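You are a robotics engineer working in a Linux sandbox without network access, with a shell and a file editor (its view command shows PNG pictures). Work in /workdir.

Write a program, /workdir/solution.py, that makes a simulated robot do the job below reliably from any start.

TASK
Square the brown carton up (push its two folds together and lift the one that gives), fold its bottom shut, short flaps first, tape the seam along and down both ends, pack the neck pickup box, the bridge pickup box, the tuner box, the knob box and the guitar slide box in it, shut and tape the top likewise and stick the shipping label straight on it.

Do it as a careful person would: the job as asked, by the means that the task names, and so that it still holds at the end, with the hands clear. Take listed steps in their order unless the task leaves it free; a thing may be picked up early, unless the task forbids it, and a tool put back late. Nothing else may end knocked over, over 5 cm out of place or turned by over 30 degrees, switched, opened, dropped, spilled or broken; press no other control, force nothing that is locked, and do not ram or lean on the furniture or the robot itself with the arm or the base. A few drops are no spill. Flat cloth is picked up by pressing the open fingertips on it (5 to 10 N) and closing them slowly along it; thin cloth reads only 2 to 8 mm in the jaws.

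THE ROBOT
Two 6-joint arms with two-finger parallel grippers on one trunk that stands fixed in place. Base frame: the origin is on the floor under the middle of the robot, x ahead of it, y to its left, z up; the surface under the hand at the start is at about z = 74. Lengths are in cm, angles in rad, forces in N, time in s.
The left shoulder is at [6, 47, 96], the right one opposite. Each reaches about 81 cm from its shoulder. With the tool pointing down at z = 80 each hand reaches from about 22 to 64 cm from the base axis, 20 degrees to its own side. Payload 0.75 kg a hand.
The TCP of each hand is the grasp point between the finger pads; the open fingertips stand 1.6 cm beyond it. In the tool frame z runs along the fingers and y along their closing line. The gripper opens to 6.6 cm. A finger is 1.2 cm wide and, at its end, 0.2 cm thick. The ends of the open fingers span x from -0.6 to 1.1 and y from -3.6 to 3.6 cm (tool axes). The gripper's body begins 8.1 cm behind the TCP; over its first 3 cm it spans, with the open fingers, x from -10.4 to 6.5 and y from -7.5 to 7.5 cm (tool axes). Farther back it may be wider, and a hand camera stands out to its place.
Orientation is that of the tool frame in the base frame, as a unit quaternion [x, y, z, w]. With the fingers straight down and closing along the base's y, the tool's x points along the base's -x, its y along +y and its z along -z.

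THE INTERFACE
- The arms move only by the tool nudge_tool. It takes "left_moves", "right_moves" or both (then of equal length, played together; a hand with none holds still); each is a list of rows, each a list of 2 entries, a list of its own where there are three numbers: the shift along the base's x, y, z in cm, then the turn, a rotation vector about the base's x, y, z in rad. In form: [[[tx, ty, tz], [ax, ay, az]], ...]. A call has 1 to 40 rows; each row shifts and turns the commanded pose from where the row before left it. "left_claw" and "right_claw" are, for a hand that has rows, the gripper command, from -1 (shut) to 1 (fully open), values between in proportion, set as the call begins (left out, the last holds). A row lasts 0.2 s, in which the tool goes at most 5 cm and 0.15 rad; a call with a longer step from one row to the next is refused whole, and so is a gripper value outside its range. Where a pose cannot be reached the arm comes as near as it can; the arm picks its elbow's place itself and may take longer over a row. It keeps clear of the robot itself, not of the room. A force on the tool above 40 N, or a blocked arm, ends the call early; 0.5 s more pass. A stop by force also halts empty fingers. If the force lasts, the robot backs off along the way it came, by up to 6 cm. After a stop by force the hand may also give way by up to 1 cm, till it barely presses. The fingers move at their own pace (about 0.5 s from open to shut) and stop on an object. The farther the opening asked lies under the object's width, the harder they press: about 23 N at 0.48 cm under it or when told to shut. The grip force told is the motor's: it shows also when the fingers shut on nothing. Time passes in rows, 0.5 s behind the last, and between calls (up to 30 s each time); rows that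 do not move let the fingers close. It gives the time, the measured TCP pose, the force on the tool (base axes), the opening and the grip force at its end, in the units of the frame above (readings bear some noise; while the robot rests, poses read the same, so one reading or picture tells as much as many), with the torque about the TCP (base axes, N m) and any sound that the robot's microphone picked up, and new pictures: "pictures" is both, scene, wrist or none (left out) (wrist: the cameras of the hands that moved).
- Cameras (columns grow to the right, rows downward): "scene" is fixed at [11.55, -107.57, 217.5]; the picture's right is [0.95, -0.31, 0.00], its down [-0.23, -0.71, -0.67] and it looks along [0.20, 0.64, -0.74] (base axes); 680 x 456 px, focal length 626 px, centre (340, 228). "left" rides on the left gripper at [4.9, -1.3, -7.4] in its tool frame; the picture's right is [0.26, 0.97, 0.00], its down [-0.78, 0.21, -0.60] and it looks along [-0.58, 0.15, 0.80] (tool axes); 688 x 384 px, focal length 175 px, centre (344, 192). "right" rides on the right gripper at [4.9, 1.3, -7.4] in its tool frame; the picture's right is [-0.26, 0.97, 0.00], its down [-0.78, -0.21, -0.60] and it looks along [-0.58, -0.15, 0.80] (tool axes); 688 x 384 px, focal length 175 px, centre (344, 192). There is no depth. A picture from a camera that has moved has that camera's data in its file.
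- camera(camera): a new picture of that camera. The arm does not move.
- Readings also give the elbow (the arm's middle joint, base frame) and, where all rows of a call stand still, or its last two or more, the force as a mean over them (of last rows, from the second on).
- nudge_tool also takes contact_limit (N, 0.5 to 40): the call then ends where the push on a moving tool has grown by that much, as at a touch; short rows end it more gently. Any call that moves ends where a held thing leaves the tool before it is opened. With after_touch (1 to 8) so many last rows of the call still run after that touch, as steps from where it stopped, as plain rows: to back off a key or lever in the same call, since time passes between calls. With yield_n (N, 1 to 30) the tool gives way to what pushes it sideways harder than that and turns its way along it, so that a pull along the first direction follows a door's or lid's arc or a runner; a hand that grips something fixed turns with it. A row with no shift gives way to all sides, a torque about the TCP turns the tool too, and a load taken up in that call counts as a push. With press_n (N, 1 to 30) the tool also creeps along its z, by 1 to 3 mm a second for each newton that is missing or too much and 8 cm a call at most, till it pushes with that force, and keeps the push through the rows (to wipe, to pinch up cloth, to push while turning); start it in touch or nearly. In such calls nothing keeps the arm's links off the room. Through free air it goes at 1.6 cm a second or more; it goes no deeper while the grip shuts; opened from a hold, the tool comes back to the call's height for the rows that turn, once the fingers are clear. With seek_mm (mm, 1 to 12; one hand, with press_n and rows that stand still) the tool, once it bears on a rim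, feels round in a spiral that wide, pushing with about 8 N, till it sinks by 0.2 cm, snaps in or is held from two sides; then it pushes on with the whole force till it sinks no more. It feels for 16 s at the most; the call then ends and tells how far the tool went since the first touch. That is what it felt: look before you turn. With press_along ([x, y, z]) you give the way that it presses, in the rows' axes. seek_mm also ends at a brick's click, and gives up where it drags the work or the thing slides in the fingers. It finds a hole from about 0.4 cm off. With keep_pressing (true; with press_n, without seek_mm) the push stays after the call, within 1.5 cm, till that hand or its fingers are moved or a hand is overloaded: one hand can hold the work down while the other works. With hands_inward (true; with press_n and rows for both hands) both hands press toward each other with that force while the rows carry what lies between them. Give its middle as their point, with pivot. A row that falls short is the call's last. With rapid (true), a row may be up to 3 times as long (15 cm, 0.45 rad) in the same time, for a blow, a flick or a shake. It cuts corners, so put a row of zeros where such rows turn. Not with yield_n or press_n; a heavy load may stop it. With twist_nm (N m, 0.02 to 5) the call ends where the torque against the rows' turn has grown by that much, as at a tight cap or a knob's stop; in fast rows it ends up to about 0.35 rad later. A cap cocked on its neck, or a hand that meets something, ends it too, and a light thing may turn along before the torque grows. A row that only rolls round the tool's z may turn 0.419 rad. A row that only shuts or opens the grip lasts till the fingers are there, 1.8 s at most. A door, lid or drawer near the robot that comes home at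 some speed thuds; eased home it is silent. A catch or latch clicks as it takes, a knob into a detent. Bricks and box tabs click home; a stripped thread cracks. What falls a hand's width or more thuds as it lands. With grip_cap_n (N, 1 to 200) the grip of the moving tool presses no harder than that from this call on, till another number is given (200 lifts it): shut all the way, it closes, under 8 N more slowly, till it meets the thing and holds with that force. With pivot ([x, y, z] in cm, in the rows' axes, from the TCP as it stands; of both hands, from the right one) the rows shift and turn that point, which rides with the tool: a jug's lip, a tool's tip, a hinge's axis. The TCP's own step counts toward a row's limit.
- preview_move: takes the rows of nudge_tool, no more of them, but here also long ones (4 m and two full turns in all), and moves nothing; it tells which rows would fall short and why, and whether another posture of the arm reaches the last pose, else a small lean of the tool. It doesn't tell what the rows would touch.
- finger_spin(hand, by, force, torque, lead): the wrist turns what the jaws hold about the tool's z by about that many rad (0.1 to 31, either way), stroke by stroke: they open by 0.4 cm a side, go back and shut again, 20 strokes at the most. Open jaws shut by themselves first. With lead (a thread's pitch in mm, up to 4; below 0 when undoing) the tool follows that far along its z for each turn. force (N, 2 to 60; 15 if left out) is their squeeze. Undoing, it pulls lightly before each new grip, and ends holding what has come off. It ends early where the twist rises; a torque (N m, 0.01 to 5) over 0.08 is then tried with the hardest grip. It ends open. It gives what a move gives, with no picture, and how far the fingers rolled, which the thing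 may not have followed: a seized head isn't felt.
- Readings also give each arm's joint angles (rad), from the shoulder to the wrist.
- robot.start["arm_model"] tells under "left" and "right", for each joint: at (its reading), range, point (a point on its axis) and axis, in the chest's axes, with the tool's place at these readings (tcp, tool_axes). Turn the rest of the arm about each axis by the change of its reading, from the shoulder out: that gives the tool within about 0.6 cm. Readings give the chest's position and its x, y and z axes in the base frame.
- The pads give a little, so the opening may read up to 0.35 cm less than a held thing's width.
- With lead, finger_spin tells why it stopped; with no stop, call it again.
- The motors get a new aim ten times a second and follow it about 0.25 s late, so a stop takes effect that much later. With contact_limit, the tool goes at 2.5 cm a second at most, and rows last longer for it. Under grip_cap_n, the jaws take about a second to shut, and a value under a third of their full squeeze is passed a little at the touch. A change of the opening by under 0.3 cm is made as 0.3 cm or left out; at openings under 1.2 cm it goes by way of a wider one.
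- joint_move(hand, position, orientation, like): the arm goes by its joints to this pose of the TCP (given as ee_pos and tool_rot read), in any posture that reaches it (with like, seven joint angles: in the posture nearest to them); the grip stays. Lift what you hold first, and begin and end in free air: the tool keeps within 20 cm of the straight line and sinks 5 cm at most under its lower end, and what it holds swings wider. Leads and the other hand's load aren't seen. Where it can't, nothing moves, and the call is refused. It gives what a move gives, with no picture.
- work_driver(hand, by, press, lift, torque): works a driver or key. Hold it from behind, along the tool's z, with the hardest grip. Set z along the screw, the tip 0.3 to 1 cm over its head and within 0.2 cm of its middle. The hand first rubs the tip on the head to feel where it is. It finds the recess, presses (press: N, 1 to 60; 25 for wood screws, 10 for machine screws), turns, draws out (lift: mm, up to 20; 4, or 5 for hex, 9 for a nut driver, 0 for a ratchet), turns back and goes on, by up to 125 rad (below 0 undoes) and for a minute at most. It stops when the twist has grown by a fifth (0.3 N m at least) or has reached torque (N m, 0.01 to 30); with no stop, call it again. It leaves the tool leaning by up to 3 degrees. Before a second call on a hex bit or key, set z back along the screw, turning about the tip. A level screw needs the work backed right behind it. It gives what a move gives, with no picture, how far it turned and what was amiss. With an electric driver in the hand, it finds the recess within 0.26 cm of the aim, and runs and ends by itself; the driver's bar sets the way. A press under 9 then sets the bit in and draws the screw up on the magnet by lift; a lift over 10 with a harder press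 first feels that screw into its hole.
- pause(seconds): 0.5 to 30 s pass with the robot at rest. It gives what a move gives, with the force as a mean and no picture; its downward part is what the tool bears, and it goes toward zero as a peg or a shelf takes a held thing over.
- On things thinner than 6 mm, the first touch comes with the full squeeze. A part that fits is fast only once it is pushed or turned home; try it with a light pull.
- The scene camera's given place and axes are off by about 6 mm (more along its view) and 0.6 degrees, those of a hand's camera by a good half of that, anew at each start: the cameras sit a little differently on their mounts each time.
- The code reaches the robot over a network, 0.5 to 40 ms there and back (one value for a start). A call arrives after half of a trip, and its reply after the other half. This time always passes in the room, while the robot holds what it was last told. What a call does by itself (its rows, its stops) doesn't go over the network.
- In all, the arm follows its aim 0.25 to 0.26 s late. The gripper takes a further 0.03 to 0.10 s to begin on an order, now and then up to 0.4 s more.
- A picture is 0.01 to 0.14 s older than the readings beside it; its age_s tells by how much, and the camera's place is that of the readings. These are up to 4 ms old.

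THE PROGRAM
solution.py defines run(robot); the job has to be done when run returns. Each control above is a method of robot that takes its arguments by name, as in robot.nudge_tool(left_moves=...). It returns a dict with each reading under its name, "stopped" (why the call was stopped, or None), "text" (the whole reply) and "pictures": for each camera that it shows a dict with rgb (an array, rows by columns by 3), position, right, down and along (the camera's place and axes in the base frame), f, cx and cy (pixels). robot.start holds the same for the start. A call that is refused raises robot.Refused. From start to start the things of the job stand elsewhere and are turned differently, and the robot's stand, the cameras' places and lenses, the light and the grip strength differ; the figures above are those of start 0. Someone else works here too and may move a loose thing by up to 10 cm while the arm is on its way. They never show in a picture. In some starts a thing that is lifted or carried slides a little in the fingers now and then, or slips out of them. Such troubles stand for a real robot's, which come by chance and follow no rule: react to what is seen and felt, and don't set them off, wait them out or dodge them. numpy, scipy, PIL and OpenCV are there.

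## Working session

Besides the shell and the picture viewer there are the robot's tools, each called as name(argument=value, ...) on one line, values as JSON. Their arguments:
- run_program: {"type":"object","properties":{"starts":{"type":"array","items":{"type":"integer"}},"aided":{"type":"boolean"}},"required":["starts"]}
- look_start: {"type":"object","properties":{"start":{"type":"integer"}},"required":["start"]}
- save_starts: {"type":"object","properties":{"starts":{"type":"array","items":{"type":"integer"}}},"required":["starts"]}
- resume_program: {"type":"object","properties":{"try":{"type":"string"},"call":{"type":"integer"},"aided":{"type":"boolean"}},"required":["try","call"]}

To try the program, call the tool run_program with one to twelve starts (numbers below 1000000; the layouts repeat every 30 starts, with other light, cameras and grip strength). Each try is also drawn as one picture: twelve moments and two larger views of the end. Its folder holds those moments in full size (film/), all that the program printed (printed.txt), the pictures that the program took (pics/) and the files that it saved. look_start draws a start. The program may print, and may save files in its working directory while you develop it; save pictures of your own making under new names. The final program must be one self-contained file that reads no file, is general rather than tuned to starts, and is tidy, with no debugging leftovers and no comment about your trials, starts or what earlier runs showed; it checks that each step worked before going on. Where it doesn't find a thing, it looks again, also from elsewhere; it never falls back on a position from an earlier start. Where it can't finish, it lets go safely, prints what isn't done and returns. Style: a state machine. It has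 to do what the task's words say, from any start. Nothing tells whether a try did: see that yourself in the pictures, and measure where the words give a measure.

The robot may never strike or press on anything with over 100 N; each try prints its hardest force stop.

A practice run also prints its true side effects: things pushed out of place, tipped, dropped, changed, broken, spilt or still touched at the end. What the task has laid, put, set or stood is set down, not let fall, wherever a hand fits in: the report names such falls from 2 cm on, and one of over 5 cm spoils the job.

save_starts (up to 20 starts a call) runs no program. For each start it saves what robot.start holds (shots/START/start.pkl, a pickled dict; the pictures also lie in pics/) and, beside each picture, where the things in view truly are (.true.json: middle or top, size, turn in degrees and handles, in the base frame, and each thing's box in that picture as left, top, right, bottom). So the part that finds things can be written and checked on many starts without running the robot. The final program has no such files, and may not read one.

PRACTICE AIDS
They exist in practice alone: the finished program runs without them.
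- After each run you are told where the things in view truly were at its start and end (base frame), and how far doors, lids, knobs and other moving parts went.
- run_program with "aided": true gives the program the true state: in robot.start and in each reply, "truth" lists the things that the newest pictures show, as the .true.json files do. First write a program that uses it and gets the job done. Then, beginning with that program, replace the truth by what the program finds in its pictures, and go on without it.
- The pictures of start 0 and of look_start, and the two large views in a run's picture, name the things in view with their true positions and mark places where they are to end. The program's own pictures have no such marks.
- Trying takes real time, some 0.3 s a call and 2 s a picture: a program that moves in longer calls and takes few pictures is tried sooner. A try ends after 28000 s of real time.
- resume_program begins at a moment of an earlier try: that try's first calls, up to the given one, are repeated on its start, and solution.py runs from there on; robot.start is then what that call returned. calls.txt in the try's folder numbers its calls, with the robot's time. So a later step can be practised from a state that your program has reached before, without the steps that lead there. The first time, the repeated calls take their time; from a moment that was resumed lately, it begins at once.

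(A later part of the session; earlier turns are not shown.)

```bash
cd /workdir; ls; ls src; cat src/core.py; cat src/dev.py; cat src/e12.py; cat mk.sh last.sh
```

```text
__pycache__
c.py
cat2.py
last.sh
log.txt
mk.sh
mock.py
mont.py
pics
runs
shots
solution.py
src
start0
tab.py
util.py
core.py
dev.py
e1.py
e10.py
e11.py
e12.py
e2.py
e3.py
e4.py
e5.py
e6.py
e7.py
e8.py
e9.py
gunx.py
xbase.py
xkin.py
import numpy as np
import cv2
from scipy.optimize import least_squares
from scipy.spatial.transform import Rotation

HANDS = ('left', 'right')
UP = np.array([0., 0., 1.])
TABLE = 74.0


# ---------------------------------------------------------------- geometry

def rot(v):
    return Rotation.from_rotvec(v).as_matrix()


def rotvec(R):
    return Rotation.from_matrix(R).as_rotvec()


def Rx(deg):
    return rot([np.radians(deg), 0, 0])


def Ry(deg):
    return rot([0, np.radians(deg), 0])


def Rz(deg):
    return rot([0, 0, np.radians(deg)])


def vec(*a):
    return np.array(a, float)


def unit(v):
    return np.asarray(v, float) / np.linalg.norm(v)


def heading(v):
    return np.degrees(np.arctan2(v[1], v[0]))


def wrap(deg, period=360):
    return (deg + period / 2) % period - period / 2


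class Pose:
    """A rigid frame: a point p and the axes R."""

    def __init__(self, p=(0, 0, 0), R=np.eye(3)):
        self.p, self.R = np.array(p, float), np.array(R, float)

    def __matmul__(self, other):
        return Pose(self.p + self.R @ other.p, self.R @ other.R)

    def __call__(self, *x):
        return np.asarray(x[0] if len(x) == 1 else x, float) @ self.R.T + self.p

    def __add__(self, shift):
        return Pose(self.p + shift, self.R)

    def __sub__(self, shift):
        return Pose(self.p - shift, self.R)

    def inv(self):
        return Pose(-self.R.T @ self.p, self.R.T)

    def local(self, x):
        return (np.asarray(x, float) - self.p) @ self.R

    def toward(self, other, t):
        return Pose(self.p + t * (other.p - self.p), rot(t * rotvec(other.R @ self.R.T)) @ self.R)

    def gap(self, other):
        """Distance in cm and angle in rad to another pose."""
        return np.linalg.norm(other.p - self.p), np.linalg.norm(rotvec(other.R @ self.R.T))

    @property
    def yaw(self):
        return heading(self.R[:, 0])


def tool(azimuth, tilt, roll=0):
    """Tool axes: fingers `tilt` degrees off straight down, towards `azimuth`."""
    return Rz(azimuth) @ Ry(-tilt) @ np.diag([-1., 1., -1.]) @ Rz(roll)


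TIP = vec(0.25, 0, 1.6)


def place(point, R, part=TIP):
    """The tool pose that brings `part` (tool frame) to `point`."""
    return Pose(np.asarray(point, float) - R @ np.asarray(part, float), R)


# ---------------------------------------------------------------- the arms

class Arm:
    """Kinematics of one arm, and the play that friction leaves in its joints."""
    UPPER, FORE, HAND, BEND = 30.59, 30.0, 19.98, 0.1965
    LOW = vec(-3.054, -1.815, 0.035, -3.054, -1.83, -3.054)
    HIGH = vec(3.054, 1.2217, 3.106, 3.054, 2.199, 3.054)

    def __init__(self, name):
        self.name = name
        self.shoulder = vec(6, 47 if name == 'left' else -47, 96)
        self.signs = vec(-1, 1, 1, -1, 1, -1) if name == 'left' else np.ones(6)
        self.q = self.sent = self.pose = self.goal = None

    def read(self, reply):
        self.pose = Pose(reply[self.name + '_ee_pos'],
                         Rotation.from_quat(reply[self.name + '_tool_rot']).as_matrix())
        told = np.delete(reply[self.name + '_joint angles'], 2) * self.signs
        q = self.joints(self.pose, told)
        self.q = told if q is None else q
        self.width = reply[self.name + '_grip_width']
        self.force = np.array(reply[self.name + '_wrist_force'])

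    def forward(self, q):
        a, b, base = q[1] + self.BEND, q[1] + q[2], rot([0, 0, q[0]])
        wrist = self.shoulder + base @ (self.UPPER * vec(np.sin(a), 0, np.cos(a))
                                        + self.FORE * vec(np.sin(b), 0, np.cos(b)))
        R = base @ rot([0, b, 0]) @ rot([0, 0, q[3]]) @ rot([0, q[4], 0]) @ rot([0, 0, q[5]])
        return Pose(wrist + self.HAND * R[:, 2], R)

    def joints(self, pose, near=None):
        """Joint angles for a pose (the wrist posture closest to `near`), or None."""
        w = pose.p - self.HAND * pose.R[:, 2] - self.shoulder
        c = (w @ w - self.UPPER ** 2 - self.FORE ** 2) / (2 * self.UPPER * self.FORE)
        if abs(c) > 1:
            return None
        yaw, e = np.arctan2(w[1], w[0]), np.arccos(c)
        a = np.arctan2(np.hypot(w[0], w[1]), w[2]) - np.arctan2(self.FORE * np.sin(e), self.UPPER + self.FORE * c)
        M = (rot([0, 0, yaw]) @ rot([0, a + e, 0])).T @ pose.R
        q = vec(yaw, a - self.BEND, e + self.BEND, np.arctan2(M[1, 2], M[0, 2]),
                np.arccos(np.clip(M[2, 2], -1, 1)), np.arctan2(M[2, 1], -M[2, 0]))
        if near is None:
            return q
        flipped = q * [1, 1, 1, 1, -1, 1] + [0, 0, 0, np.pi, 0, np.pi]
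        both = [near + wrap(x - near, 2 * np.pi) for x in (q, flipped)]
        return min(both, key=lambda x: np.abs(x - near).sum())

    def margin(self, pose):
        """How far (rad) the nearest joint is from its limit; negative out of reach."""
        q = self.joints(pose)
        if q is None:
            return -1.
        return min((q - self.LOW).min(), (self.HIGH - q).min(), q[2] - self.BEND - 0.25)

    def play(self, q):
        """Per joint: the sag under gravity and half the width of the friction band."""
        a = np.sin(q[1] + self.BEND)
        return vec(0, 22 * a - 6, 4, 0, 2, 0) * 1e-3, vec(3, 7 + 9.5 * abs(a), 7, 3, 3, 3) * 1e-3

    def rows(self, poses):
        """Rows that lead the tool through `poses`, each joint led past its friction."""
        sag, band = self.play(self.q)
        q = anchor = self.joints(self.goal, self.q)
        side = np.clip((self.sent + sag - q) / band, -1, 1)
        last, rows = self.forward(self.sent), []
        for pose in poses:
            q = self.joints(pose, q)
            if q is None:
                raise Failed('the %s hand cannot reach %s' % (self.name, pose.p.round()))
            moved = np.abs(q - anchor) > 0.002
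            side = np.where(moved, np.sign(q - anchor), side)
            anchor = np.where(moved, q, anchor)
            sag, band = self.play(q)
            self.sent = q - sag + side * band
            aim = self.forward(self.sent)
            rows.append([(aim.p - last.p).tolist(), rotvec(aim.R @ last.R.T).tolist()])
            last = aim
        self.goal, self.side = poses[-1], side
        return rows

    def relearn(self, before):
        """After a free move: explain the pose reached by the friction band alone."""
        sag, band = self.play(self.q)
        slid = (self.q - before) * self.side > 0.004
        inside = np.clip((self.sent + sag - self.q) / band, -0.8, 0.8)
        self.sent = self.q - sag + band * np.where(slid, self.side, inside)
        self.goal = self.pose

    def bear(self, along, force):
        """After a press: the command lies beyond the friction band, in the pressing direction."""
        sag, band = self.play(self.q)
        J = np.array([self.forward(self.q + 1e-3 * e).p - self.forward(self.q).p for e in np.eye(6)]) * 10
        torque = J @ unit(along) * force
        self.side = np.clip(torque / 0.5, -1, 1)
        self.sent, self.goal = self.q - sag + band * self.side, self.pose

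    def reset(self):
        self.sent, self.goal, self.side = self.q.copy(), self.pose, np.zeros(6)


class Failed(Exception):
    """A step did not work."""


class Body:
    """Both arms, moved by target poses."""
    STILL = [[0, 0, 0], [0, 0, 0]]

    def __init__(self, robot):
        self.robot = robot
        self.arm = {h: Arm(h) for h in HANDS}
        self.left, self.right = self.arm['left'], self.arm['right']
        self.take(robot.start)
        for arm in self.arm.values():
            arm.reset()

    def take(self, reply):
        self.reply = reply
        for arm in self.arm.values():
            arm.read(reply)
        return reply

    def nudge(self, **args):
        return self.take(self.robot.nudge_tool(**args))

    def move(self, left=None, right=None, step=2.5, turn=0.11, free=True, wait=0, **args):
        """Goes through a pose or a list of poses per hand; False if it was stopped.

        With `free` false the hand may bear on something, and what it falls short is kept as a push.
        """
        paths = {h: p if isinstance(p, list) else [p] for h, p in zip(HANDS, (left, right)) if p is not None}
        legs = max(map(len, paths.values()))
        paths = {h: [self.arm[h].goal] + p + p[-1:] * (legs - len(p)) for h, p in paths.items()}
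        dense = {h: [] for h in paths}
        for i in range(legs):
            gaps = [p[i].gap(p[i + 1]) for p in paths.values()]
            n = int(np.ceil(max(max(d / step, a / turn, 1e-6) for d, a in gaps)))
            for h, p in paths.items():
                dense[h] += [p[i].toward(p[i + 1], (k + 1) / n) for k in range(n)]
        for h in dense:
            dense[h] += dense[h][-1:] * wait
        total = len(dense[h])
        for i in range(0, total, 40):
            before = {h: self.arm[h].q for h in dense}
            self.nudge(**{h + '_moves': self.arm[h].rows(p[i:i + 40]) for h, p in dense.items()}, **args)
            if self.reply['stopped'] or 'out of reach' in self.reply['text']:
                for h in dense:
                    self.arm[h].reset()
                return False
        if free:
            for h in dense:
                self.arm[h].relearn(before[h])
        return True

    def reach(self, left=None, right=None, tolerance=0.2, tries=3, **args):
        """A free move, corrected until the hands are within `tolerance` of their last poses."""
        done = self.move(left, right, **args)
        ends = {h: p[-1] if isinstance(p, list) else p for h, p in zip(HANDS, (left, right)) if p is not None}
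        for _ in range(tries):
            off = {h: p for h, p in ends.items() if np.any(np.array(self.arm[h].pose.gap(p)) > [tolerance, 0.025])}
            if not done or not off:
                break
            done = self.move(**off)
        return done

    def grip(self, wait=4, **claws):
        """Sets the openings (cm; 0 shuts) of the named hands, which stay where they are."""
        args = {k: claws.pop(k) for k in list(claws) if k not in HANDS}
        for h, width in claws.items():
            args[h + '_claw'] = claw(width)
            args[h + '_moves'] = [self.STILL] * wait
        self.nudge(**args)

    def press(self, hand, force, along=-UP, rows=12, keep=False):
        """Creeps along a direction until the hand pushes with `force`."""
        arm = self.arm[hand]
        extra = {'keep_pressing': True} if keep else {}
        self.nudge(**{hand + '_moves': [self.STILL] * rows}, press_n=force, press_along=list(map(float, along)), **extra)
        arm.bear(along, force)


def claw(width):
    return float(np.clip(width / 3.3 - 1, -1, 1))

import builtins,pickle,json
np.set_printoptions(precision=2, suppress=True, linewidth=170)
_LOG=open('log.txt','w')
def print(*a): builtins.print(*a,file=_LOG); _LOG.flush()
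_take=Body.take
TRUTH={}
def take(s,o):
    _take(s,o)
    for t in o.get('truth',[]) or []: TRUTH[t['name']]=t
    if o.get('stopped'): print('STOP',o['stopped'][:90])
    extra=[l for l in o.get('text','').split('\n') if l and not l.startswith(('left_','right_','time_s','chest','left joints','right joints','truth','stopped','picture','stops so'))]
    if extra and o is not s.robot.start: print('  TXT',str(extra)[:400])
    return o
Body.take=take
def sh(b,h,tag='',part=TIP,F=None):
    a=b.arm[h]; p=a.pose(part)
    print(tag,h[0],'tip',(p if F is None else F.local(p)).round(2),'F',a.force.round(),'w',a.width)
def cart(b,tag=''):
    T={t['name']:t for t in b.reply['truth']}
    s=' '.join(''.join(w[0] for w in n.split()[2:])+'=%.0f'%t['now'] for n,t in sorted(T.items()) if 'now' in t)
    c=T.get('brown carton'); i=T.get('brown carton inside')
    print(tag,'t',b.reply['time_s'],s,(c['centre'],c['yaw'],c['tilt']) if c else '', (i['top'],i['yaw']) if i else '')
def look(b,*cams):
    for c in cams:
        o=b.robot.camera(camera=c)
        for t in o.get('truth',[]) or []: TRUTH[t['name']]=t
    return o
CAMS={'left':(vec(4.9,-1.3,-7.4),np.array([[.26,.97,0],[-.78,.21,-.6],[-.58,.15,.8]])),'right':(vec(4.9,1.3,-7.4),np.array([[-.26,.97,0],[-.78,-.21,-.6],[-.58,-.15,.8]]))}
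def aim(h,tgt,dist,R,px=(344,120)):
    c,A=CAMS[h]; d=unit(A.T@vec((px[0]-344)/175,(px[1]-192)/175,1))
    return place(tgt,R,c+dist*d)
def where(b):
    """true frame of the front wall (lying carton), from the front bottom flap"""
    o=look(b,'scene'); T={t['name']:t for t in o['truth']}
    i=T['brown carton inside']; R=Rz(i['yaw'])
    return Pose(vec(i['top'][0],i['top'][1],74)+R@vec(0,4.5,0),R)
def run(robot):
    b=Body(robot)
    P=where(b); U,V=P.R[:,0],P.R[:,1]; Y=P.yaw+90
    F=vec(.25,-3.3,1.6)
    RL=tool(Y-5,45,90); RR=tool(Y+70,22,105)
    b.move(left=place(P(2,-15.5,8),RL),right=place(P(29,-3,9),RR,F),left_claw=-1,right_claw=1)
    b.move(left=place(P(2,-15.5,1.5),RL),right=place(P(29,-3,1.5),RR,F))
    b.press('left',5); sh(b,'left','touch',F=P); zl=b.left.pose(TIP)[2]-74
    b.press('right',5); sh(b,'right','touch',F,P); zr=b.right.pose(F)[2]-74
    b.reach(left=place(P(2,-15,zl+.65),RL),right=place(P(28.5,-3,zr+.3),RR,F),tolerance=.15); sh(b,'left',F=P); sh(b,'right',part=F,F=P)
    b.move(left=place(P(2,-12,zl+.65),RL),step=.5); sh(b,'left',F=P); cart(b)
    b.press('left',10,keep=True,rows=8); sh(b,'left','pin',F=P); cart(b)
    P=where(b); U,V=P.R[:,0],P.R[:,1]
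    b.move(right=place(P(26.2,-3,zr+.2),RR,F),step=.5,free=False); sh(b,'right',part=F,F=P); cart(b)
    def arc(a):
        t=np.radians(a); RR=tool(Y+70-a*.15,22+min(28,a*1.),105)
        return place(P(11+15.5*np.cos(t),-3,zr+15.5*np.sin(t)),RR,F-[0,0,min(1.8,a/12)])
    for A in ((5,10),(15,20,30),(45,60),(75,90)):
        b.move(right=[arc(a) for a in A],step=.7,free=False); sh(b,'right',part=F,F=P); cart(b,A[-1])
    b.move(right=[arc(a) for a in (75,60,45)],step=1.,free=False); cart(b)
    b.move(right=b.right.goal+U*4+UP*3); cart(b)
    RL2=tool(Y-70,25,20)
    b.move(left=[b.left.goal+UP*2-V*2,place(P(-2,-17,14),tool(Y-30,35,60)),place(P(-12,0,14),RL2),place(P(-10,0,4.5),RL2)],left_claw=1); cart(b)
    b.move(left=place(P(6,0,4.5),RL2),step=1,pictures='scene'); cart(b)
    b.move(left=b.left.goal-U*4+UP*8)
    P=where(b); U,V=P.R[:,0],P.R[:,1]; Y=P.yaw+90; print(P.p,P.yaw)
    RL=tool(Y-20,52,90)
    b.move(left=[place(P(-14,-16,12),tool(Y-40,40,60)),place(P(-2,-16,4),RL),place(P(-2,-11.3,1.8),RL)],left_claw=-1)
    b.press('left',10,keep=True); sh(b,'left','pin',F=P); cart(b)
    def arc2(a):
        t=np.radians(a); RR=tool(Y+65,50,110)
        return place(P(11+13*np.cos(t)+.3*np.sin(t),-1,13*np.sin(t)-.3*np.cos(t)),RR)
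    b.move(right=arc2(35)+U*4+UP*3,right_claw=-1); b.move(right=arc2(35)); cart(b)
    for top in (120,140,155):
        b.move(right=[arc2(a) for a in range(50 if top==120 else 75,top+1,5)],step=1.,free=False,pictures='scene'); sh(b,'right',F=P); cart(b,top)
        b.move(right=[arc2(a) for a in range(top,54 if top==120 else 69,-5)],step=1.,free=False,wait=3); sh(b,'right',F=P); cart(b,'back')
#!/bin/bash
cd /workdir; cat src/core.py src/dev.py "$@" > solution.py; python3 -m py_compile solution.py
#!/bin/bash
d=$(ls -dt /workdir/runs/*/ | head -1); echo $d; date; cut -c1-${1:-220} $(find $d -name log.txt); cd $d/pics; ls *.png | tr '\n' ' '
```

run_program(starts=[9], aided=true)

```text
start 9: the program ran to its end; ended at 89 s after 33 calls; force stops 0; side effects: none; picture: runs/028_start9/film.png
truly, at the start (base frame, cm): brown carton middle [43.8, 14.0, 74.2], turned -90.0 degrees; neck pickup box middle [50.1, 52.0, 75.8], turned -2.0 degrees; brown carton inside top [39.3, 14.0, 82.3], turned -90.0 degrees; bridge pickup box middle [35.5, 34.9, 75.8], turned 162.0 degrees; tuner box middle [28.7, 44.9, 75.7], turned 91.0 degrees; knob box middle [61.7, 25.6, 75.3], turned -106.0 degrees; guitar slide box middle [45.7, -43.9, 75.5], turned 77.0 degrees; shipping label middle [54.3, 38.0, 81.5], turned -90.0 degrees; brown carton back bottom flap middle [34.7, -2.0, 75.1], turned to 0.0 degrees (shut 90.0, open 0.0); brown carton right bottom flap middle [35.1, -5.0, 74.5], turned to -0.0 degrees (shut 90.0, open 0.0); label feeder middle [56.9, 38.0, 77.7], turned -90.0 degrees; brown carton front bottom flap middle [34.7, 14.0, 74.2], turned to 0.0 degrees (shut 90.0, open 0.0); brown carton back wall middle [43.8, -2.0, 75.1],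 turned to 178.0 degrees (shut 90.0, open 0.0); brown carton left bottom flap middle [35.1, 17.0, 74.8], turned to 0.0 degrees (shut 90.0, open 0.0); brown carton right wall middle [43.8, -5.0, 74.5], turned to 2.0 degrees (shut 90.0, open 0.0); brown carton left wall middle [43.8, 17.0, 74.8], turned to 2.0 degrees (shut 90.0, open 0.0)
truly, at the end (base frame, cm): brown carton middle [43.8, 14.0, 74.2], turned -90.0 degrees; neck pickup box middle [50.1, 52.0, 75.8], turned -2.0 degrees; brown carton inside top [39.3, 14.0, 82.3], turned -90.0 degrees; bridge pickup box middle [35.5, 34.9, 75.8], turned 162.0 degrees; tuner box middle [28.7, 44.9, 75.7], turned 91.0 degrees; knob box middle [61.7, 25.6, 75.3], turned -106.0 degrees; guitar slide box middle [45.7, -43.9, 75.5], turned 77.0 degrees; shipping label middle [54.3, 38.0, 81.5], turned -90.0 degrees; brown carton back wall middle [43.8, -2.0, 75.1], turned to 178.0 degrees (shut 90.0, open 0.0); brown carton right wall middle [43.8, -5.0, 74.5], turned to 2.0 degrees (shut 90.0, open 0.0); brown carton back bottom flap middle [34.7, -2.0, 75.1], turned to 0.0 degrees (shut 90.0, open 0.0); brown carton left bottom flap middle [35.1, 17.0, 74.8], turned to 0.0 degrees (shut 90.0, open 0.0); brown carton right bottom flap middle [35.1, -5.0, 74.5], turned to -0.0 degrees (shut 90.0, open 0.0); brown carton back top flap middle [52.9, -2.0, 75.1], turned to 0.0 degrees (shut 90.0, open 0.0); brown carton front bottom flap middle [34.7, 14.0, 74.2], turned to 0.0 degrees (shut 90.0, open 0.0); brown carton right top flap middle [52.5, -5.0, 74.5], turned to -0.0 degrees (shut 90.0, open 0.0)
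truly, parts that move: brown carton back bottom flap turns from 90 (shut) to 0 (open) degrees: 0 at the start, 0 to 0 on the way, 0 at the end; brown carton right bottom flap turns from 90 (shut) to 0 (open) degrees: -0 at the start, -0 to -0 on the way, -0 at the end; brown carton front bottom flap turns from 90 (shut) to 0 (open) degrees: 0 at the start, 0 to 0 on the way, 0 at the end; brown carton back wall turns from 90 (shut) to 0 (open) degrees: 178 at the start, 178 to 178 on the way, 178 at the end; brown carton left bottom flap turns from 90 (shut) to 0 (open) degrees: 0 at the start, 0 to 0 on the way, 0 at the end; brown carton right wall turns from 90 (shut) to 0 (open) degrees: 2 at the start, 2 to 2 on the way, 2 at the end; brown carton left wall turns from 90 (shut) to 0 (open) degrees: 2 at the start, 2 to 2 on the way, 2 at the end; brown carton right top flap turns from 90 (shut) to 0 (open) degrees: -0 at the start, -0 to -0 on the way, -0 at the end
```

```bash
cd /workdir; ./last.sh
```

```text
/workdir/runs/028_start9/
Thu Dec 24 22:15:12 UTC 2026
  TXT ["left hand out of reach, approached as far as the arm can: row 1 (row 1: the arm would meet the robot's body; short by 1.6 cm and 0.0 rad)"]
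  TXT ["left hand out of reach, approached as far as the arm can: row 1 (row 1: the arm would meet the robot's body; short by 0.0 cm and 0.0 rad)"]
touch l tip [  1.65 -15.44   8.06] F [-2.  6.  4.] w 0.0
touch r tip [29.21 -3.18  3.65] F [0. 2. 3.] w 6.61
 l tip [  2.07 -15.1    8.74] F [ 2. -6. -4.] w 0.0
 r tip [28.46 -3.09  3.9 ] F [2. 1. 2.] w 6.61
 l tip [  1.73 -11.97   8.63] F [-3.  8.  2.] w 0.0
 t 13.8 bbf=0 bw=178 fbf=0 lbf=0 rbf=-0 rtf=-0 rw=2 ([43.8, 14.0, 74.2], -90.0, 0) ([39.3, 14.0, 82.3], -90.0)
pin l tip [  1.77 -11.92   5.33] F [-2.  6.  4.] w 0.0
 t 15.9 bbf=0 bw=178 fbf=0 lbf=0 rbf=-0 rtf=-0 rw=2 ([43.8, 14.0, 74.2], -90.0, 0) ([39.3, 14.0, 82.3], -90.0)
 r tip [26.43 -3.06  3.63] F [-7. -6.  2.] w 6.61
 t 17.5 bbf=0 btf=0 bw=178 fbf=0 lbf=0 rbf=-0 rtf=-0 rw=2 ([43.8, 14.0, 74.2], -90.0, 0) ([39.3, 14.0, 82.3], -90.0)
 r tip [26.05 -2.88  5.34] F [10.  6. -4.] w 6.61
10 t 18.8 bbf=0 btf=0 bw=178 fbf=0 lbf=0 rbf=-0 rtf=-0 rw=2 ([43.8, 14.0, 74.2], -90.0, 0) ([39.3, 14.0, 82.3], -90.0)
 r tip [23.4  -2.44  9.81] F [ 8.  6. -5.] w 6.61
30 t 21.2 bbf=0 bw=178 fbf=0 lbf=0 lw=2 rbf=-0 rtf=-0 rw=2 ([43.8, 14.0, 74.2], -90.0, 0) ([39.3, 14.0, 82.3], -90.0)
 r tip [17.64 -2.39 15.42] F [-6. -6.  2.] w 6.61
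60 t 24.1 bbf=0 btf=0 bw=178 fbf=0 lbf=0 lw=2 rbf=-0 rw=2 ([43.8, 14.0, 74.2], -90.0, 0) ([39.3, 14.0, 82.3], -90.0)
 r tip [ 9.92 -2.37 17.48] F [ -7. -10.   0.] w 6.61
90 t 27.3 bbf=0 bw=178 fbf=0 ftf=0 lbf=0 lw=2 rbf=-0 rw=2 ([43.8, 14.0, 74.2], -90.0, 0) ([39.3, 14.0, 82.3], -90.0)
 t 30.2 bbf=0 bw=178 fbf=0 lbf=0 lw=2 rbf=-0 rtf=-0 rw=2 ([43.8, 14.0, 74.2], -90.0, 0) ([39.3, 14.0, 82.3], -90.0)
 t 31.5 bbf=0 bw=178 fbf=0 lbf=0 lw=2 rbf=-0 rtf=-0 rw=2 ([43.8, 14.0, 74.2], -90.0, 0) ([39.3, 14.0, 82.3], -90.0)
  TXT ["left hand out of reach, approached as far as the arm can: row 1 (row 1: the arm would meet the robot's body; short by 0.6 cm and 0.0 rad)"]
 t 32.7 bbf=0 bw=178 fbf=0 lbf=0 lw=2 rbf=-0 rtf=-0 rw=2 ([43.8, 14.0, 74.2], -90.0, 0) ([39.3, 14.0, 82.3], -90.0)
 t 36.2 bbf=0 bw=178 fbf=0 ftf=0 lbf=0 ltf=0 lw=2 rw=2 ([43.8, 14.0, 74.2], -90.0, 0) ([39.3, 14.0, 82.3], -90.0)
[43.8 14.  74. ] -89.99999999999999
  TXT ["left hand out of reach, approached as far as the arm can: row 10 (row 10: the arm can't take that pose from this posture; short by 1.8 cm and 0.035 rad)"]
pin l tip [-12.59 -14.82   7.87] F [ 2. -2.  5.] w 0.0
 t 43.1 bbf=0 bw=178 fbf=0 lbf=0 lw=2 rbf=-0 rtf=-0 rw=2 ([43.8, 14.0, 74.2], -90.0, 0) ([39.3, 14.0, 82.3], -90.0)
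 t 45.8 bbf=0 btf=0 bw=178 fbf=0 lbf=0 rbf=-0 rtf=-0 rw=2 ([43.8, 14.0, 74.2], -90.0, 0) ([39.3, 14.0, 82.3], -90.0)
 r tip [ 4.87 -0.85 11.12] F [-6. -9.  3.] w 0.0
120 t 52.9 bbf=0 bw=178 fbf=0 ftf=0 lbf=0 ltf=0 lw=2 rw=2 ([43.8, 14.0, 74.2], -90.0, 0) ([39.3, 14.0, 82.3], -90.0)
 r tip [18.83 -0.76 10.26] F [ 7.  7. -5.] w 0.0
back t 59.5 bbf=0 btf=0 bw=178 fbf=0 lbf=0 rbf=-0 rtf=-0 rw=2 ([43.8, 14.0, 74.2], -90.0, 0) ([39.3, 14.0, 82.3], -90.0)
 r tip [ 1.36 -0.76  8.27] F [ -7. -11.   2.] w 0.0
140 t 66.2 bbf=0 bw=178 fbf=0 ftf=0 lbf=0 ltf=0 lw=2 rw=2 ([43.8, 14.0, 74.2], -90.0, 0) ([39.3, 14.0, 82.3], -90.0)
 r tip [15.83 -0.53 11.83] F [ 8.  8. -5.] w 0.0
back t 73.2 bbf=0 btf=0 bw=178 fbf=0 lbf=0 rbf=-0 rtf=-0 rw=2 ([43.8, 14.0, 74.2], -90.0, 0) ([39.3, 14.0, 82.3], -90.0)
 r tip [-0.57 -0.69  5.5 ] F [ -9. -11.   4.] w 0.0
155 t 80.5 bbf=0 bw=178 fbf=0 ftf=0 lbf=0 ltf=0 lw=2 rw=2 ([43.8, 14.0, 74.2], -90.0, 0) ([39.3, 14.0, 82.3], -90.0)
 r tip [15.9  -0.51 11.78] F [ 7.  8. -5.] w 0.0
back t 88.7 bbf=0 btf=0 bw=178 fbf=0 lbf=0 rbf=-0 rtf=-0 rw=2 ([43.8, 14.0, 74.2], -90.0, 0) ([39.3, 14.0, 82.3], -90.0)
000_left.png 000_right.png 000_scene.png 001_scene.png 014_scene.png 026_scene.png 028_scene.png 034_scene.png 037_scene.png 040_scene.png 
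```

View /workdir/runs/028_start9/film.png

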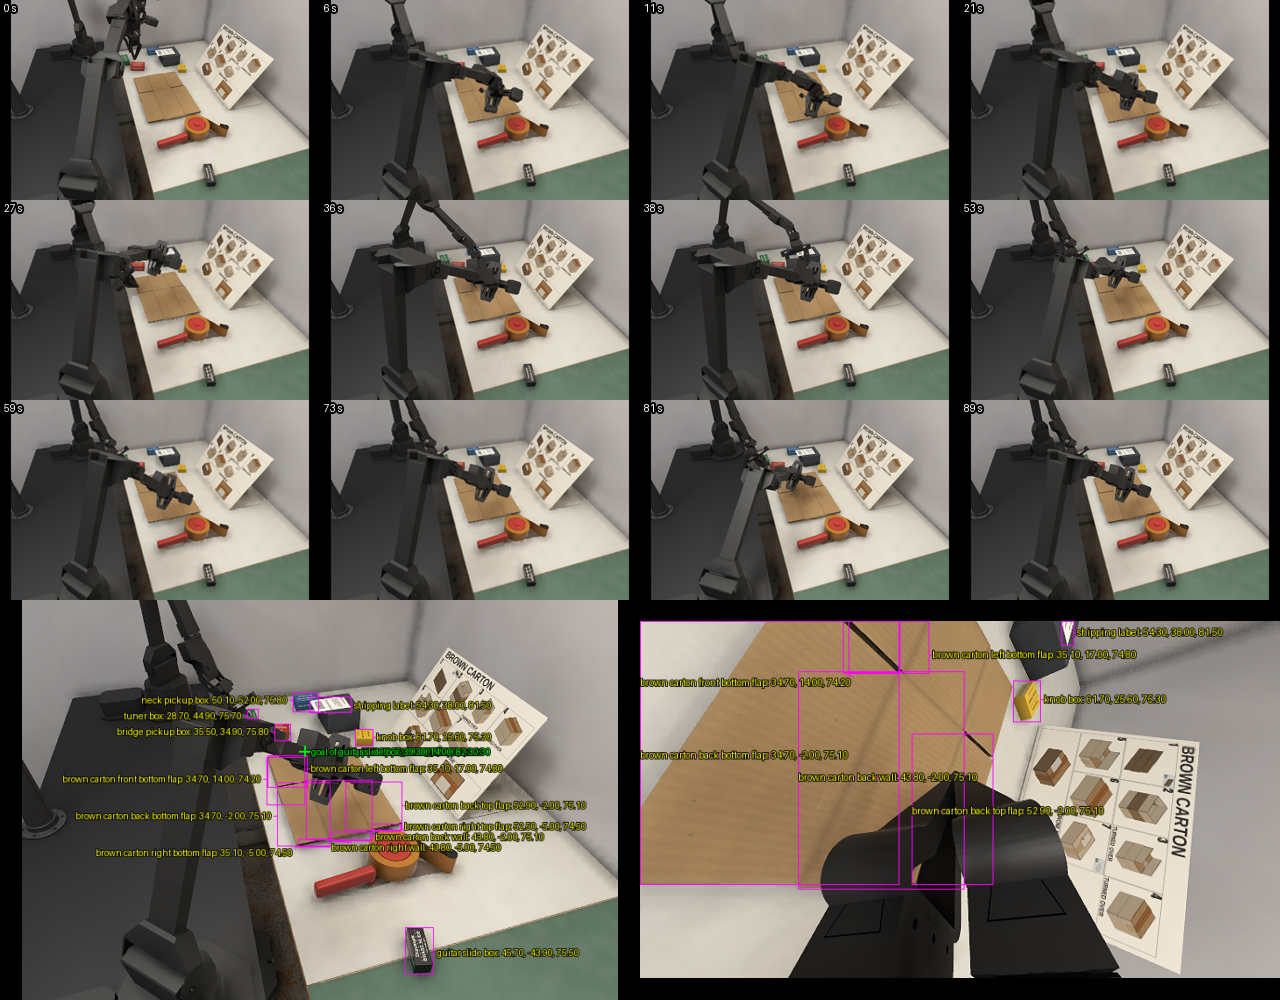

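```bash
cd /workdir; ls runs; for f in e3 e4 e5 e6; do echo "== $f"; cat src/$f.py; done
```

```text
003_start2
004_start0
005_start0
006_start0
007_start0
008_start0
009_start0
010_start0
011_start0
012_start9
013_start9
014_start9
015_start0
016_start0
017_start0
018_start0
018_start17
018_start9
019_start0
020_start0
021_start0
022_start0
023_start0
024_start9
025_start9
026_start9
027_start9
028_start9
== e3
def gun(b):
    g=b.truth['red tape gun']; print('   gun',g['centre'],g['yaw'],g['tilt'],g['handles'],g['foot_top_z']); return g
def run(robot):
    b=Bot(robot)
    b.go(right=([42,-24,90],DOWN),pictures='wrist')
    for tilt,lx,z in ((0,-4.6,76.0),(30,-4.6,76.0),(45,-4.6,76.0),(55,-4.4,76.3),(-30,-6,76.0)):
        g=gun(b); R=Rz(g['yaw'])@Ry(-tilt)@DOWN
        p=np.array(g['centre'])+Rz(g['yaw'])@[lx,-1.76,0]; p[2]=z
        print('== tilt',tilt,ik('right',p,R))
        b.go(right=(p+[0,0,9],R),right_claw=0.5)
        b.go(right=(p,R),step=2,hold=1); b.show('right')
        e=p-b.pose('right')[0]
        b.go(right=(p+e*.8,R)); b.show('right')
        b.go(right=(None,None),right_claw=-1,hold=3,pictures='wrist'); b.show('right'); gun(b)
        b.go(right=(p+[0,0,6],R),step=1); b.show('right'); gun(b)
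        b.go(right=(None,None),hold=5,pictures='wrist'); b.show('right'); gun(b)
        b.go(right=(p,R),step=1)
        b.go(right=(None,None),right_claw=0.5,hold=3)
        b.go(right=(p+[0,0,9],R),pictures='wrist')
== e4
def run(robot):
    b=Bot(robot)
    C=np.array([43.8,14.0,74.]); yaw=-90; U=Rz(yaw)@[1,0,0]; V=Rz(yaw+90)@[1,0,0]; W=np.array([0,0,1.])
    P=lambda u,v,w: C+u*U+v*V+w*W
    RL=tool(-40,25,0)
    RR=tool(0,8,90)
    b.go(left=tip(P(-2,0,8),RL),right=tip(P(17,-15,8),RR),left_claw=-1,right_claw=-1,pictures='both')
    reach(b,left=tip(P(-2,0,1.2),RL),right=tip(P(17,-14.5,.6),RR),step=1.5); sh(b,'left');sh(b,'right'); cart(b)
    shift(b,left=-W*.8,right=V*2.2,step=.4); sh(b,'left');sh(b,'right'); cart(b)
    for a in (10,20,30,45,60,80,100):
        t=np.radians(a); r=7.
        b.go(right=tip(P(17,-5-r*np.cos(t),1.+r*np.sin(t)),tool(0,8+a*.5,90)),step=.6); sh(b,'right'); cart(b,a)
    b.go(right=tip(P(17,-14,12),tool(0,40,90)),pictures='both'); cart(b,'rel')
    b.go(right=(None,None),hold=15); cart(b,'rel')
== e5
def run(robot):
    b=Bot(robot)
    C=np.array([48.6,16.4,74.]); yaw=-85; U=Rz(yaw)@[1,0,0]; V=Rz(yaw+90)@[1,0,0]
    P=lambda u,v,w: C+u*U+v*V+w*W
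    loc=lambda p: np.array([(p-C)@U,(p-C)@V,p[2]-74]).round(2)
    F=(.25,-3.3,1.6)
    RL=tool(0,40,90); RR=tool(90,20,90)
    b.go(left=pt(P(1,-11,8),RL,F),right=pt(P(29,-3,9),RR,F),left_claw=1,right_claw=1)
    reach(b,left=pt(P(1,-11,2.5),RL,F),right=pt(P(28.5,-3,2.5),RR,F),kw=dict(pictures='both')); cart(b)
    touch(b,'left',-W*4,5); sh(b,'left'); zl=loc(at(b,'left',F)); print('touch left',zl); cart(b)
    touch(b,'right',-W*4,5); sh(b,'right'); zr=loc(at(b,'right',F)); print('touch right',zr)
    b.go(left=pt(P(1,-11,zl[2]+2),RL,F)); b.go(left=pt(P(1,-15.5,zl[2]+2),RL,F))
    reach(b,n=3,left=pt(P(1,-15.5,zl[2]+.1),RL,F),kw=dict(pictures='wrist')); print(loc(at(b,'left',F)))
    for i in range(5):
        shift(b,left=V*.8,step=.4,kw=dict(pictures='wrist' if i in(2,4) else 'none')); print(loc(at(b,'left',F))); sh(b,'left'); cart(b)
    touch(b,'left',-W*2,6); sh(b,'left'); print(loc(at(b,'left',F))); cart(b)
    shift(b,left=-W*.8); sh(b,'left'); print(loc(at(b,'left',F))); cart(b)
    for a in (0,4,8,15,25):
        t=np.radians(a); r=15.2
        b.go(right=pt(P(11+r*np.cos(t)-.5,-3,zr[2]+.3+r*np.sin(t)),RR,F),step=.5); sh(b,'right'); print(loc(at(b,'right',F))); cart(b,a)
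    b.go(right=(None,None),left=(None,None),pictures='both')
== e6
def run(robot):
    b=Bot(robot)
    C=np.array([49.7,16.2,74.]); yaw=-87; U=Rz(yaw)@[1,0,0]; V=Rz(yaw+90)@[1,0,0]
    P=lambda u,v,w: C+u*U+v*V+w*W
    loc=lambda p: np.array([(p-C)@U,(p-C)@V,p[2]-74]).round(2)
    F=(.25,-3.3,1.6)
    RL=tool(0,40,90); RR=tool(90,20,90)
    b.go(right=pt(P(28.5,-3,3),RR,F))
    b.go(right=pt(P(28.5,-3,1.5),RR,F)); sh(b,'right')
    touch(b,'right',-W*4,7); sh(b,'right'); zr=loc(at(b,'right',F)); print('touch right',zr)
    shift(b,right=W*.3)
    shift(b,right=-U*2.2,step=.4); sh(b,'right'); print(loc(at(b,'right',F))); cart(b)
    for a in (4,8,15,25,40):
        t=np.radians(a); r=15.0
        b.go(right=pt(P(11+r*np.cos(t)-.5,-3,zr[2]+.8+r*np.sin(t)),RR,F),step=.5,pictures='both' if a in(15,40) else 'none'); sh(b,'right'); print(loc(at(b,'right',F))); cart(b,a)
```

```bash
cd /workdir; cat tab.py util.py mock.py; python3 tab.py | head -40
```

```text
import json,pickle,numpy as np
def things(s):
    T={}
    for c in ('scene','left','right'):
        for t in json.load(open(f'shots/{s}/pics/000_{c}.true.json'))['things']:
            T.setdefault(t['name'],t)
    return T
if __name__=='__main__':
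    names=set()
    for s in range(30):
        T=things(s); names|=set(T)
    print(names)
    for n in ['brown carton inside','red tape gun','shipping label','neck pickup box','bridge pickup box','tuner box','knob box','guitar slide box']:
        print(n)
        for s in range(30):
            t=things(s).get(n)
            if t: print('  ',s,t.get('centre',t.get('top')),t['size'],t['yaw'],t.get('handles',''), end=';' if s%2==0 else '\n')
            else: print('  ',s,None)
import numpy as np, json, cv2
from PIL import Image
exec(open('/workdir/src/xbase.py').read()); exec(open('/workdir/src/xkin.py').read())
def load(f):
    f=f[:-4] if f.endswith('.png') else f
    c={k:(np.array(v) if isinstance(v,list) else v) for k,v in json.load(open(f+'.json')).items()}
    c['rgb']=np.array(Image.open(f+'.png').convert('RGB')); return c
def proj(c,P):
    d=np.asarray(P,float)-c['position']; z=d@c['along']
    return np.stack([c['cx']+c['f']*(d@c['right'])/z,c['cy']+c['f']*(d@c['down'])/z],-1)
def back(c,u,v,z):
    d=c['along']+c['right']*(u-c['cx'])/c['f']+c['down']*(v-c['cy'])/c['f']
    return c['position']+d*(z-c['position'][2])/d[2]
def rect(c,o,yaw,z,xr,yr,k=25,grid=True):
    xs=np.arange(xr[0],xr[1],1/k); ys=np.arange(yr[1],yr[0],-1/k)
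    X,Y=np.meshgrid(xs,ys); P=np.stack([X,Y,0*X],-1)@Rz(yaw).T+[o[0],o[1],z]
    uv=(proj(c,P)-.5).astype(np.float32); im=cv2.remap(c['rgb'],uv[...,0],uv[...,1],cv2.INTER_CUBIC)
    if grid:
        for x in range(int(xr[0]),int(xr[1])):
            for y in range(int(yr[0]),int(yr[1])):
                cv2.circle(im,(int((x-xr[0])*k),int((yr[1]-y)*k)),2 if x%5==0 and y%5==0 else 1,(0,0,255) if x or y else (0,255,0),-1)
    return im
"""kinematic stand-in for the robot: catches python errors and unreachable poses"""
import sys,os,pickle,runpy,numpy as np,json,copy
from scipy.spatial.transform import Rotation as Rot
s=int(sys.argv[1]) if len(sys.argv)>1 else 0
st=pickle.load(open(f'/workdir/shots/{s}/start.pkl','rb'))
from tab import things
if len(sys.argv)>2: st['right_ee_pos']=[35,-15,92]
os.chdir('/workdir'); TR=list(things(s).values())
os.makedirs('/tmp/mock',exist_ok=True); os.chdir('/tmp/mock')
G=runpy.run_path('/workdir/solution.py')
class R:
    class Refused(Exception): pass
    def __init__(s):
        s.o=dict(st); s.o['truth']=TR; s.start=dict(s.o); s.n=0
    def nudge_tool(s,**k):
        n=0
        for h in ('left','right'):
            if h+'_claw' in k: s.o[h+'_grip_width']=(k[h+'_claw']+1)*3.3
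            if h+'_moves' not in k: continue
            p=np.array(s.o[h+'_ee_pos']);M=Rot.from_quat(s.o[h+'_tool_rot']); n=len(k[h+'_moves']); assert 0<n<=40
            for t,a in k[h+'_moves']:
                assert np.linalg.norm(t)<=5 and np.linalg.norm(a)<=.15,('row',h,t,a)
                p=p+t;M=Rot.from_rotvec(a)*M
            s.o[h+'_ee_pos']=p.tolist();s.o[h+'_tool_rot']=M.as_quat().tolist()
            A=G['Arm'](h);P=G['Pose'](p,M.as_matrix());q=A.joints(P,np.delete(s.o[h+'_joint angles'],2)*A.signs)
            if q is None or A.margin(P)<0: print('mock: margin',s.n,h,p.round(),q)
            if q is not None: s.o[h+'_joint angles']=np.insert(q*A.signs,2,0).tolist()
        s.n+=1;s.o['time_s']+=.5+.2*n; s.o['text']='';s.o['stopped']=None
        return dict(s.o)
    def camera(s,camera): return dict(pictures={camera:st['pictures'][camera]},truth=TR,text='')
    def preview_move(s,**k): return dict(text='')
    def pause(s,seconds): return dict(s.o)
r=R();G['run'](r);print('mock ok',r.n,'calls',round(r.o['time_s']),'s')
{'brown carton back top flap', 'brown carton left wall', 'brown carton right wall', 'tuner box', 'label feeder', 'brown carton left bottom flap', 'brown carton front top flap', 'neck pickup box', 'brown carton', 'brown carton front bottom flap', 'brown carton back bottom flap', 'brown carton left top flap', 'brown carton right bottom flap', 'brown carton inside', 'brown carton right top flap', 'knob box', 'red tape gun', 'bridge pickup box', 'guitar slide box', 'brown carton back wall', 'shipping label'}
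brown carton inside
   0 [44.1, 16.1, 82.3] [20.8, 14.8] -85.0 ;   1 [39.5, 10.1, 82.3] [20.8, 14.8] -73.0 
   2 [39.9, 12.6, 82.3] [20.8, 14.8] -84.0 ;   3 [38.8, 9.2, 82.3] [20.8, 14.8] -77.0 
   4 [41.3, 17.6, 82.3] [20.8, 14.8] -92.0 ;   5 [42.2, 14.9, 82.3] [20.8, 14.8] -108.0 
   6 None
   7 [44.3, 14.0, 82.3] [20.8, 14.8] -90.0 
   8 [28.6, 14.3, 82.3] [20.8, 14.8] -93.0 ;   9 [39.3, 14.0, 82.3] [20.8, 14.8] -90.0 
   10 [39.3, 14.0, 82.3] [20.8, 14.8] -90.0 ;   11 [44.3, 14.0, 82.3] [20.8, 14.8] -90.0 
   12 [48.0, 19.0, 82.3] [20.8, 14.8] -100.0 ;   13 [35.7, 10.6, 82.3] [20.8, 14.8] -68.0 
   14 [39.3, 19.0, 82.3] [20.8, 14.8] -90.0 ;   15 [38.9, 8.0, 82.3] [20.8, 14.8] -78.0 
   16 [34.2, 11.6, 82.3] [20.8, 14.8] -68.0 ;   17 [44.3, 14.0, 82.3] [20.8, 14.8] -90.0 
   18 [44.3, 13.8, 82.3] [20.8, 14.8] -82.0 ;   19 [39.9, 12.8, 82.3] [20.8, 14.8] -99.0 
   20 [39.3, 19.0, 82.3] [20.8, 14.8] -90.0 ;   21 [42.5, 12.4, 82.3] [20.8, 14.8] -77.0 
   22 [44.9, 19.8, 82.3] [20.8, 14.8] -108.0 ;   23 [43.1, 19.1, 82.3] [20.8, 14.8] -108.0 
   24 [46.4, 12.7, 82.3] [20.8, 14.8] -94.0 ;   25 [45.9, 10.5, 82.3] [20.8, 14.8] -88.0 
   26 [42.4, 14.3, 82.3] [20.8, 14.8] -81.0 ;   27 [49.3, 19.0, 82.3] [20.8, 14.8] -90.0 
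   28 [44.3, 16.4, 82.3] [20.8, 14.8] -103.0 ;   29 [44.3, 14.0, 82.3] [20.8, 14.8] -90.0 
red tape gun
   0 [50.7, -21.4, 76.9] [30.7, 12.5, 5.8] 6.0 [[41.5, -24.1, 76.9]];   1 None
   2 None
   3 None
   4 None
   5 [52.8, -16.4, 76.9] [30.7, 12.5, 5.8] -6.0 [[43.4, -17.2, 76.9]]
   6 [46.2, -14.3, 76.9] [30.7, 12.5, 5.8] 5.0 [[37.0, -16.8, 76.9]];   7 None
   8 None
   9 None
   10 [46.2, -24.3, 76.9] [30.7, 12.5, 5.8] 5.0 [[37.0, -26.8, 76.9]];   11 None
   12 [48.1, -16.8, 76.9] [30.7, 12.5, 5.8] 1.0 [[38.7, -18.7, 76.9]];   13 None
   14 None
   15 None
   16 None
   17 None
   18 [49.6, -19.4, 76.9] [30.7, 12.5, 5.8] 4.0 [[40.4, -21.7, 76.9]];   19 None
   20 [46.2, -19.3, 76.9] [30.7, 12.5, 5.8] 5.0 [[37.0, -21.8, 76.9]];   21 [49.0, -24.4, 76.9] [30.7, 12.5, 5.8] 7.0 [[39.9, -27.3, 76.9]]
   22 [57.3, -21.2, 76.9] [30.7, 12.5, 5.8] -4.0 [[47.9, -22.2, 76.9]];   23 [44.1, -19.9, 76.9] [30.7, 12.5, 5.8] 1.0 [[34.8, -21.8, 76.9]]
   24 [53.3, -22.0, 76.9] [30.7, 12.5, 5.8] -6.0 [[43.8, -22.7, 76.9]];   25 None
   26 [49.1, -21.7, 76.9] [30.7, 12.5, 5.8] 6.0 [[40.0, -24.4, 76.9]];   27 [56.2, -19.3, 76.9] [30.7, 12.5, 5.8] 5.0 [[47.0, -21.8, 76.9]]
   28 [46.4, -20.9, 76.9] [30.7, 12.5, 5.8] 21.0 [[38.3, -25.9, 76.9]];   29 None
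shipping labelException ignored on flushing sys.stdout:
BrokenPipeError: [Errno 32] Broken pipe
```

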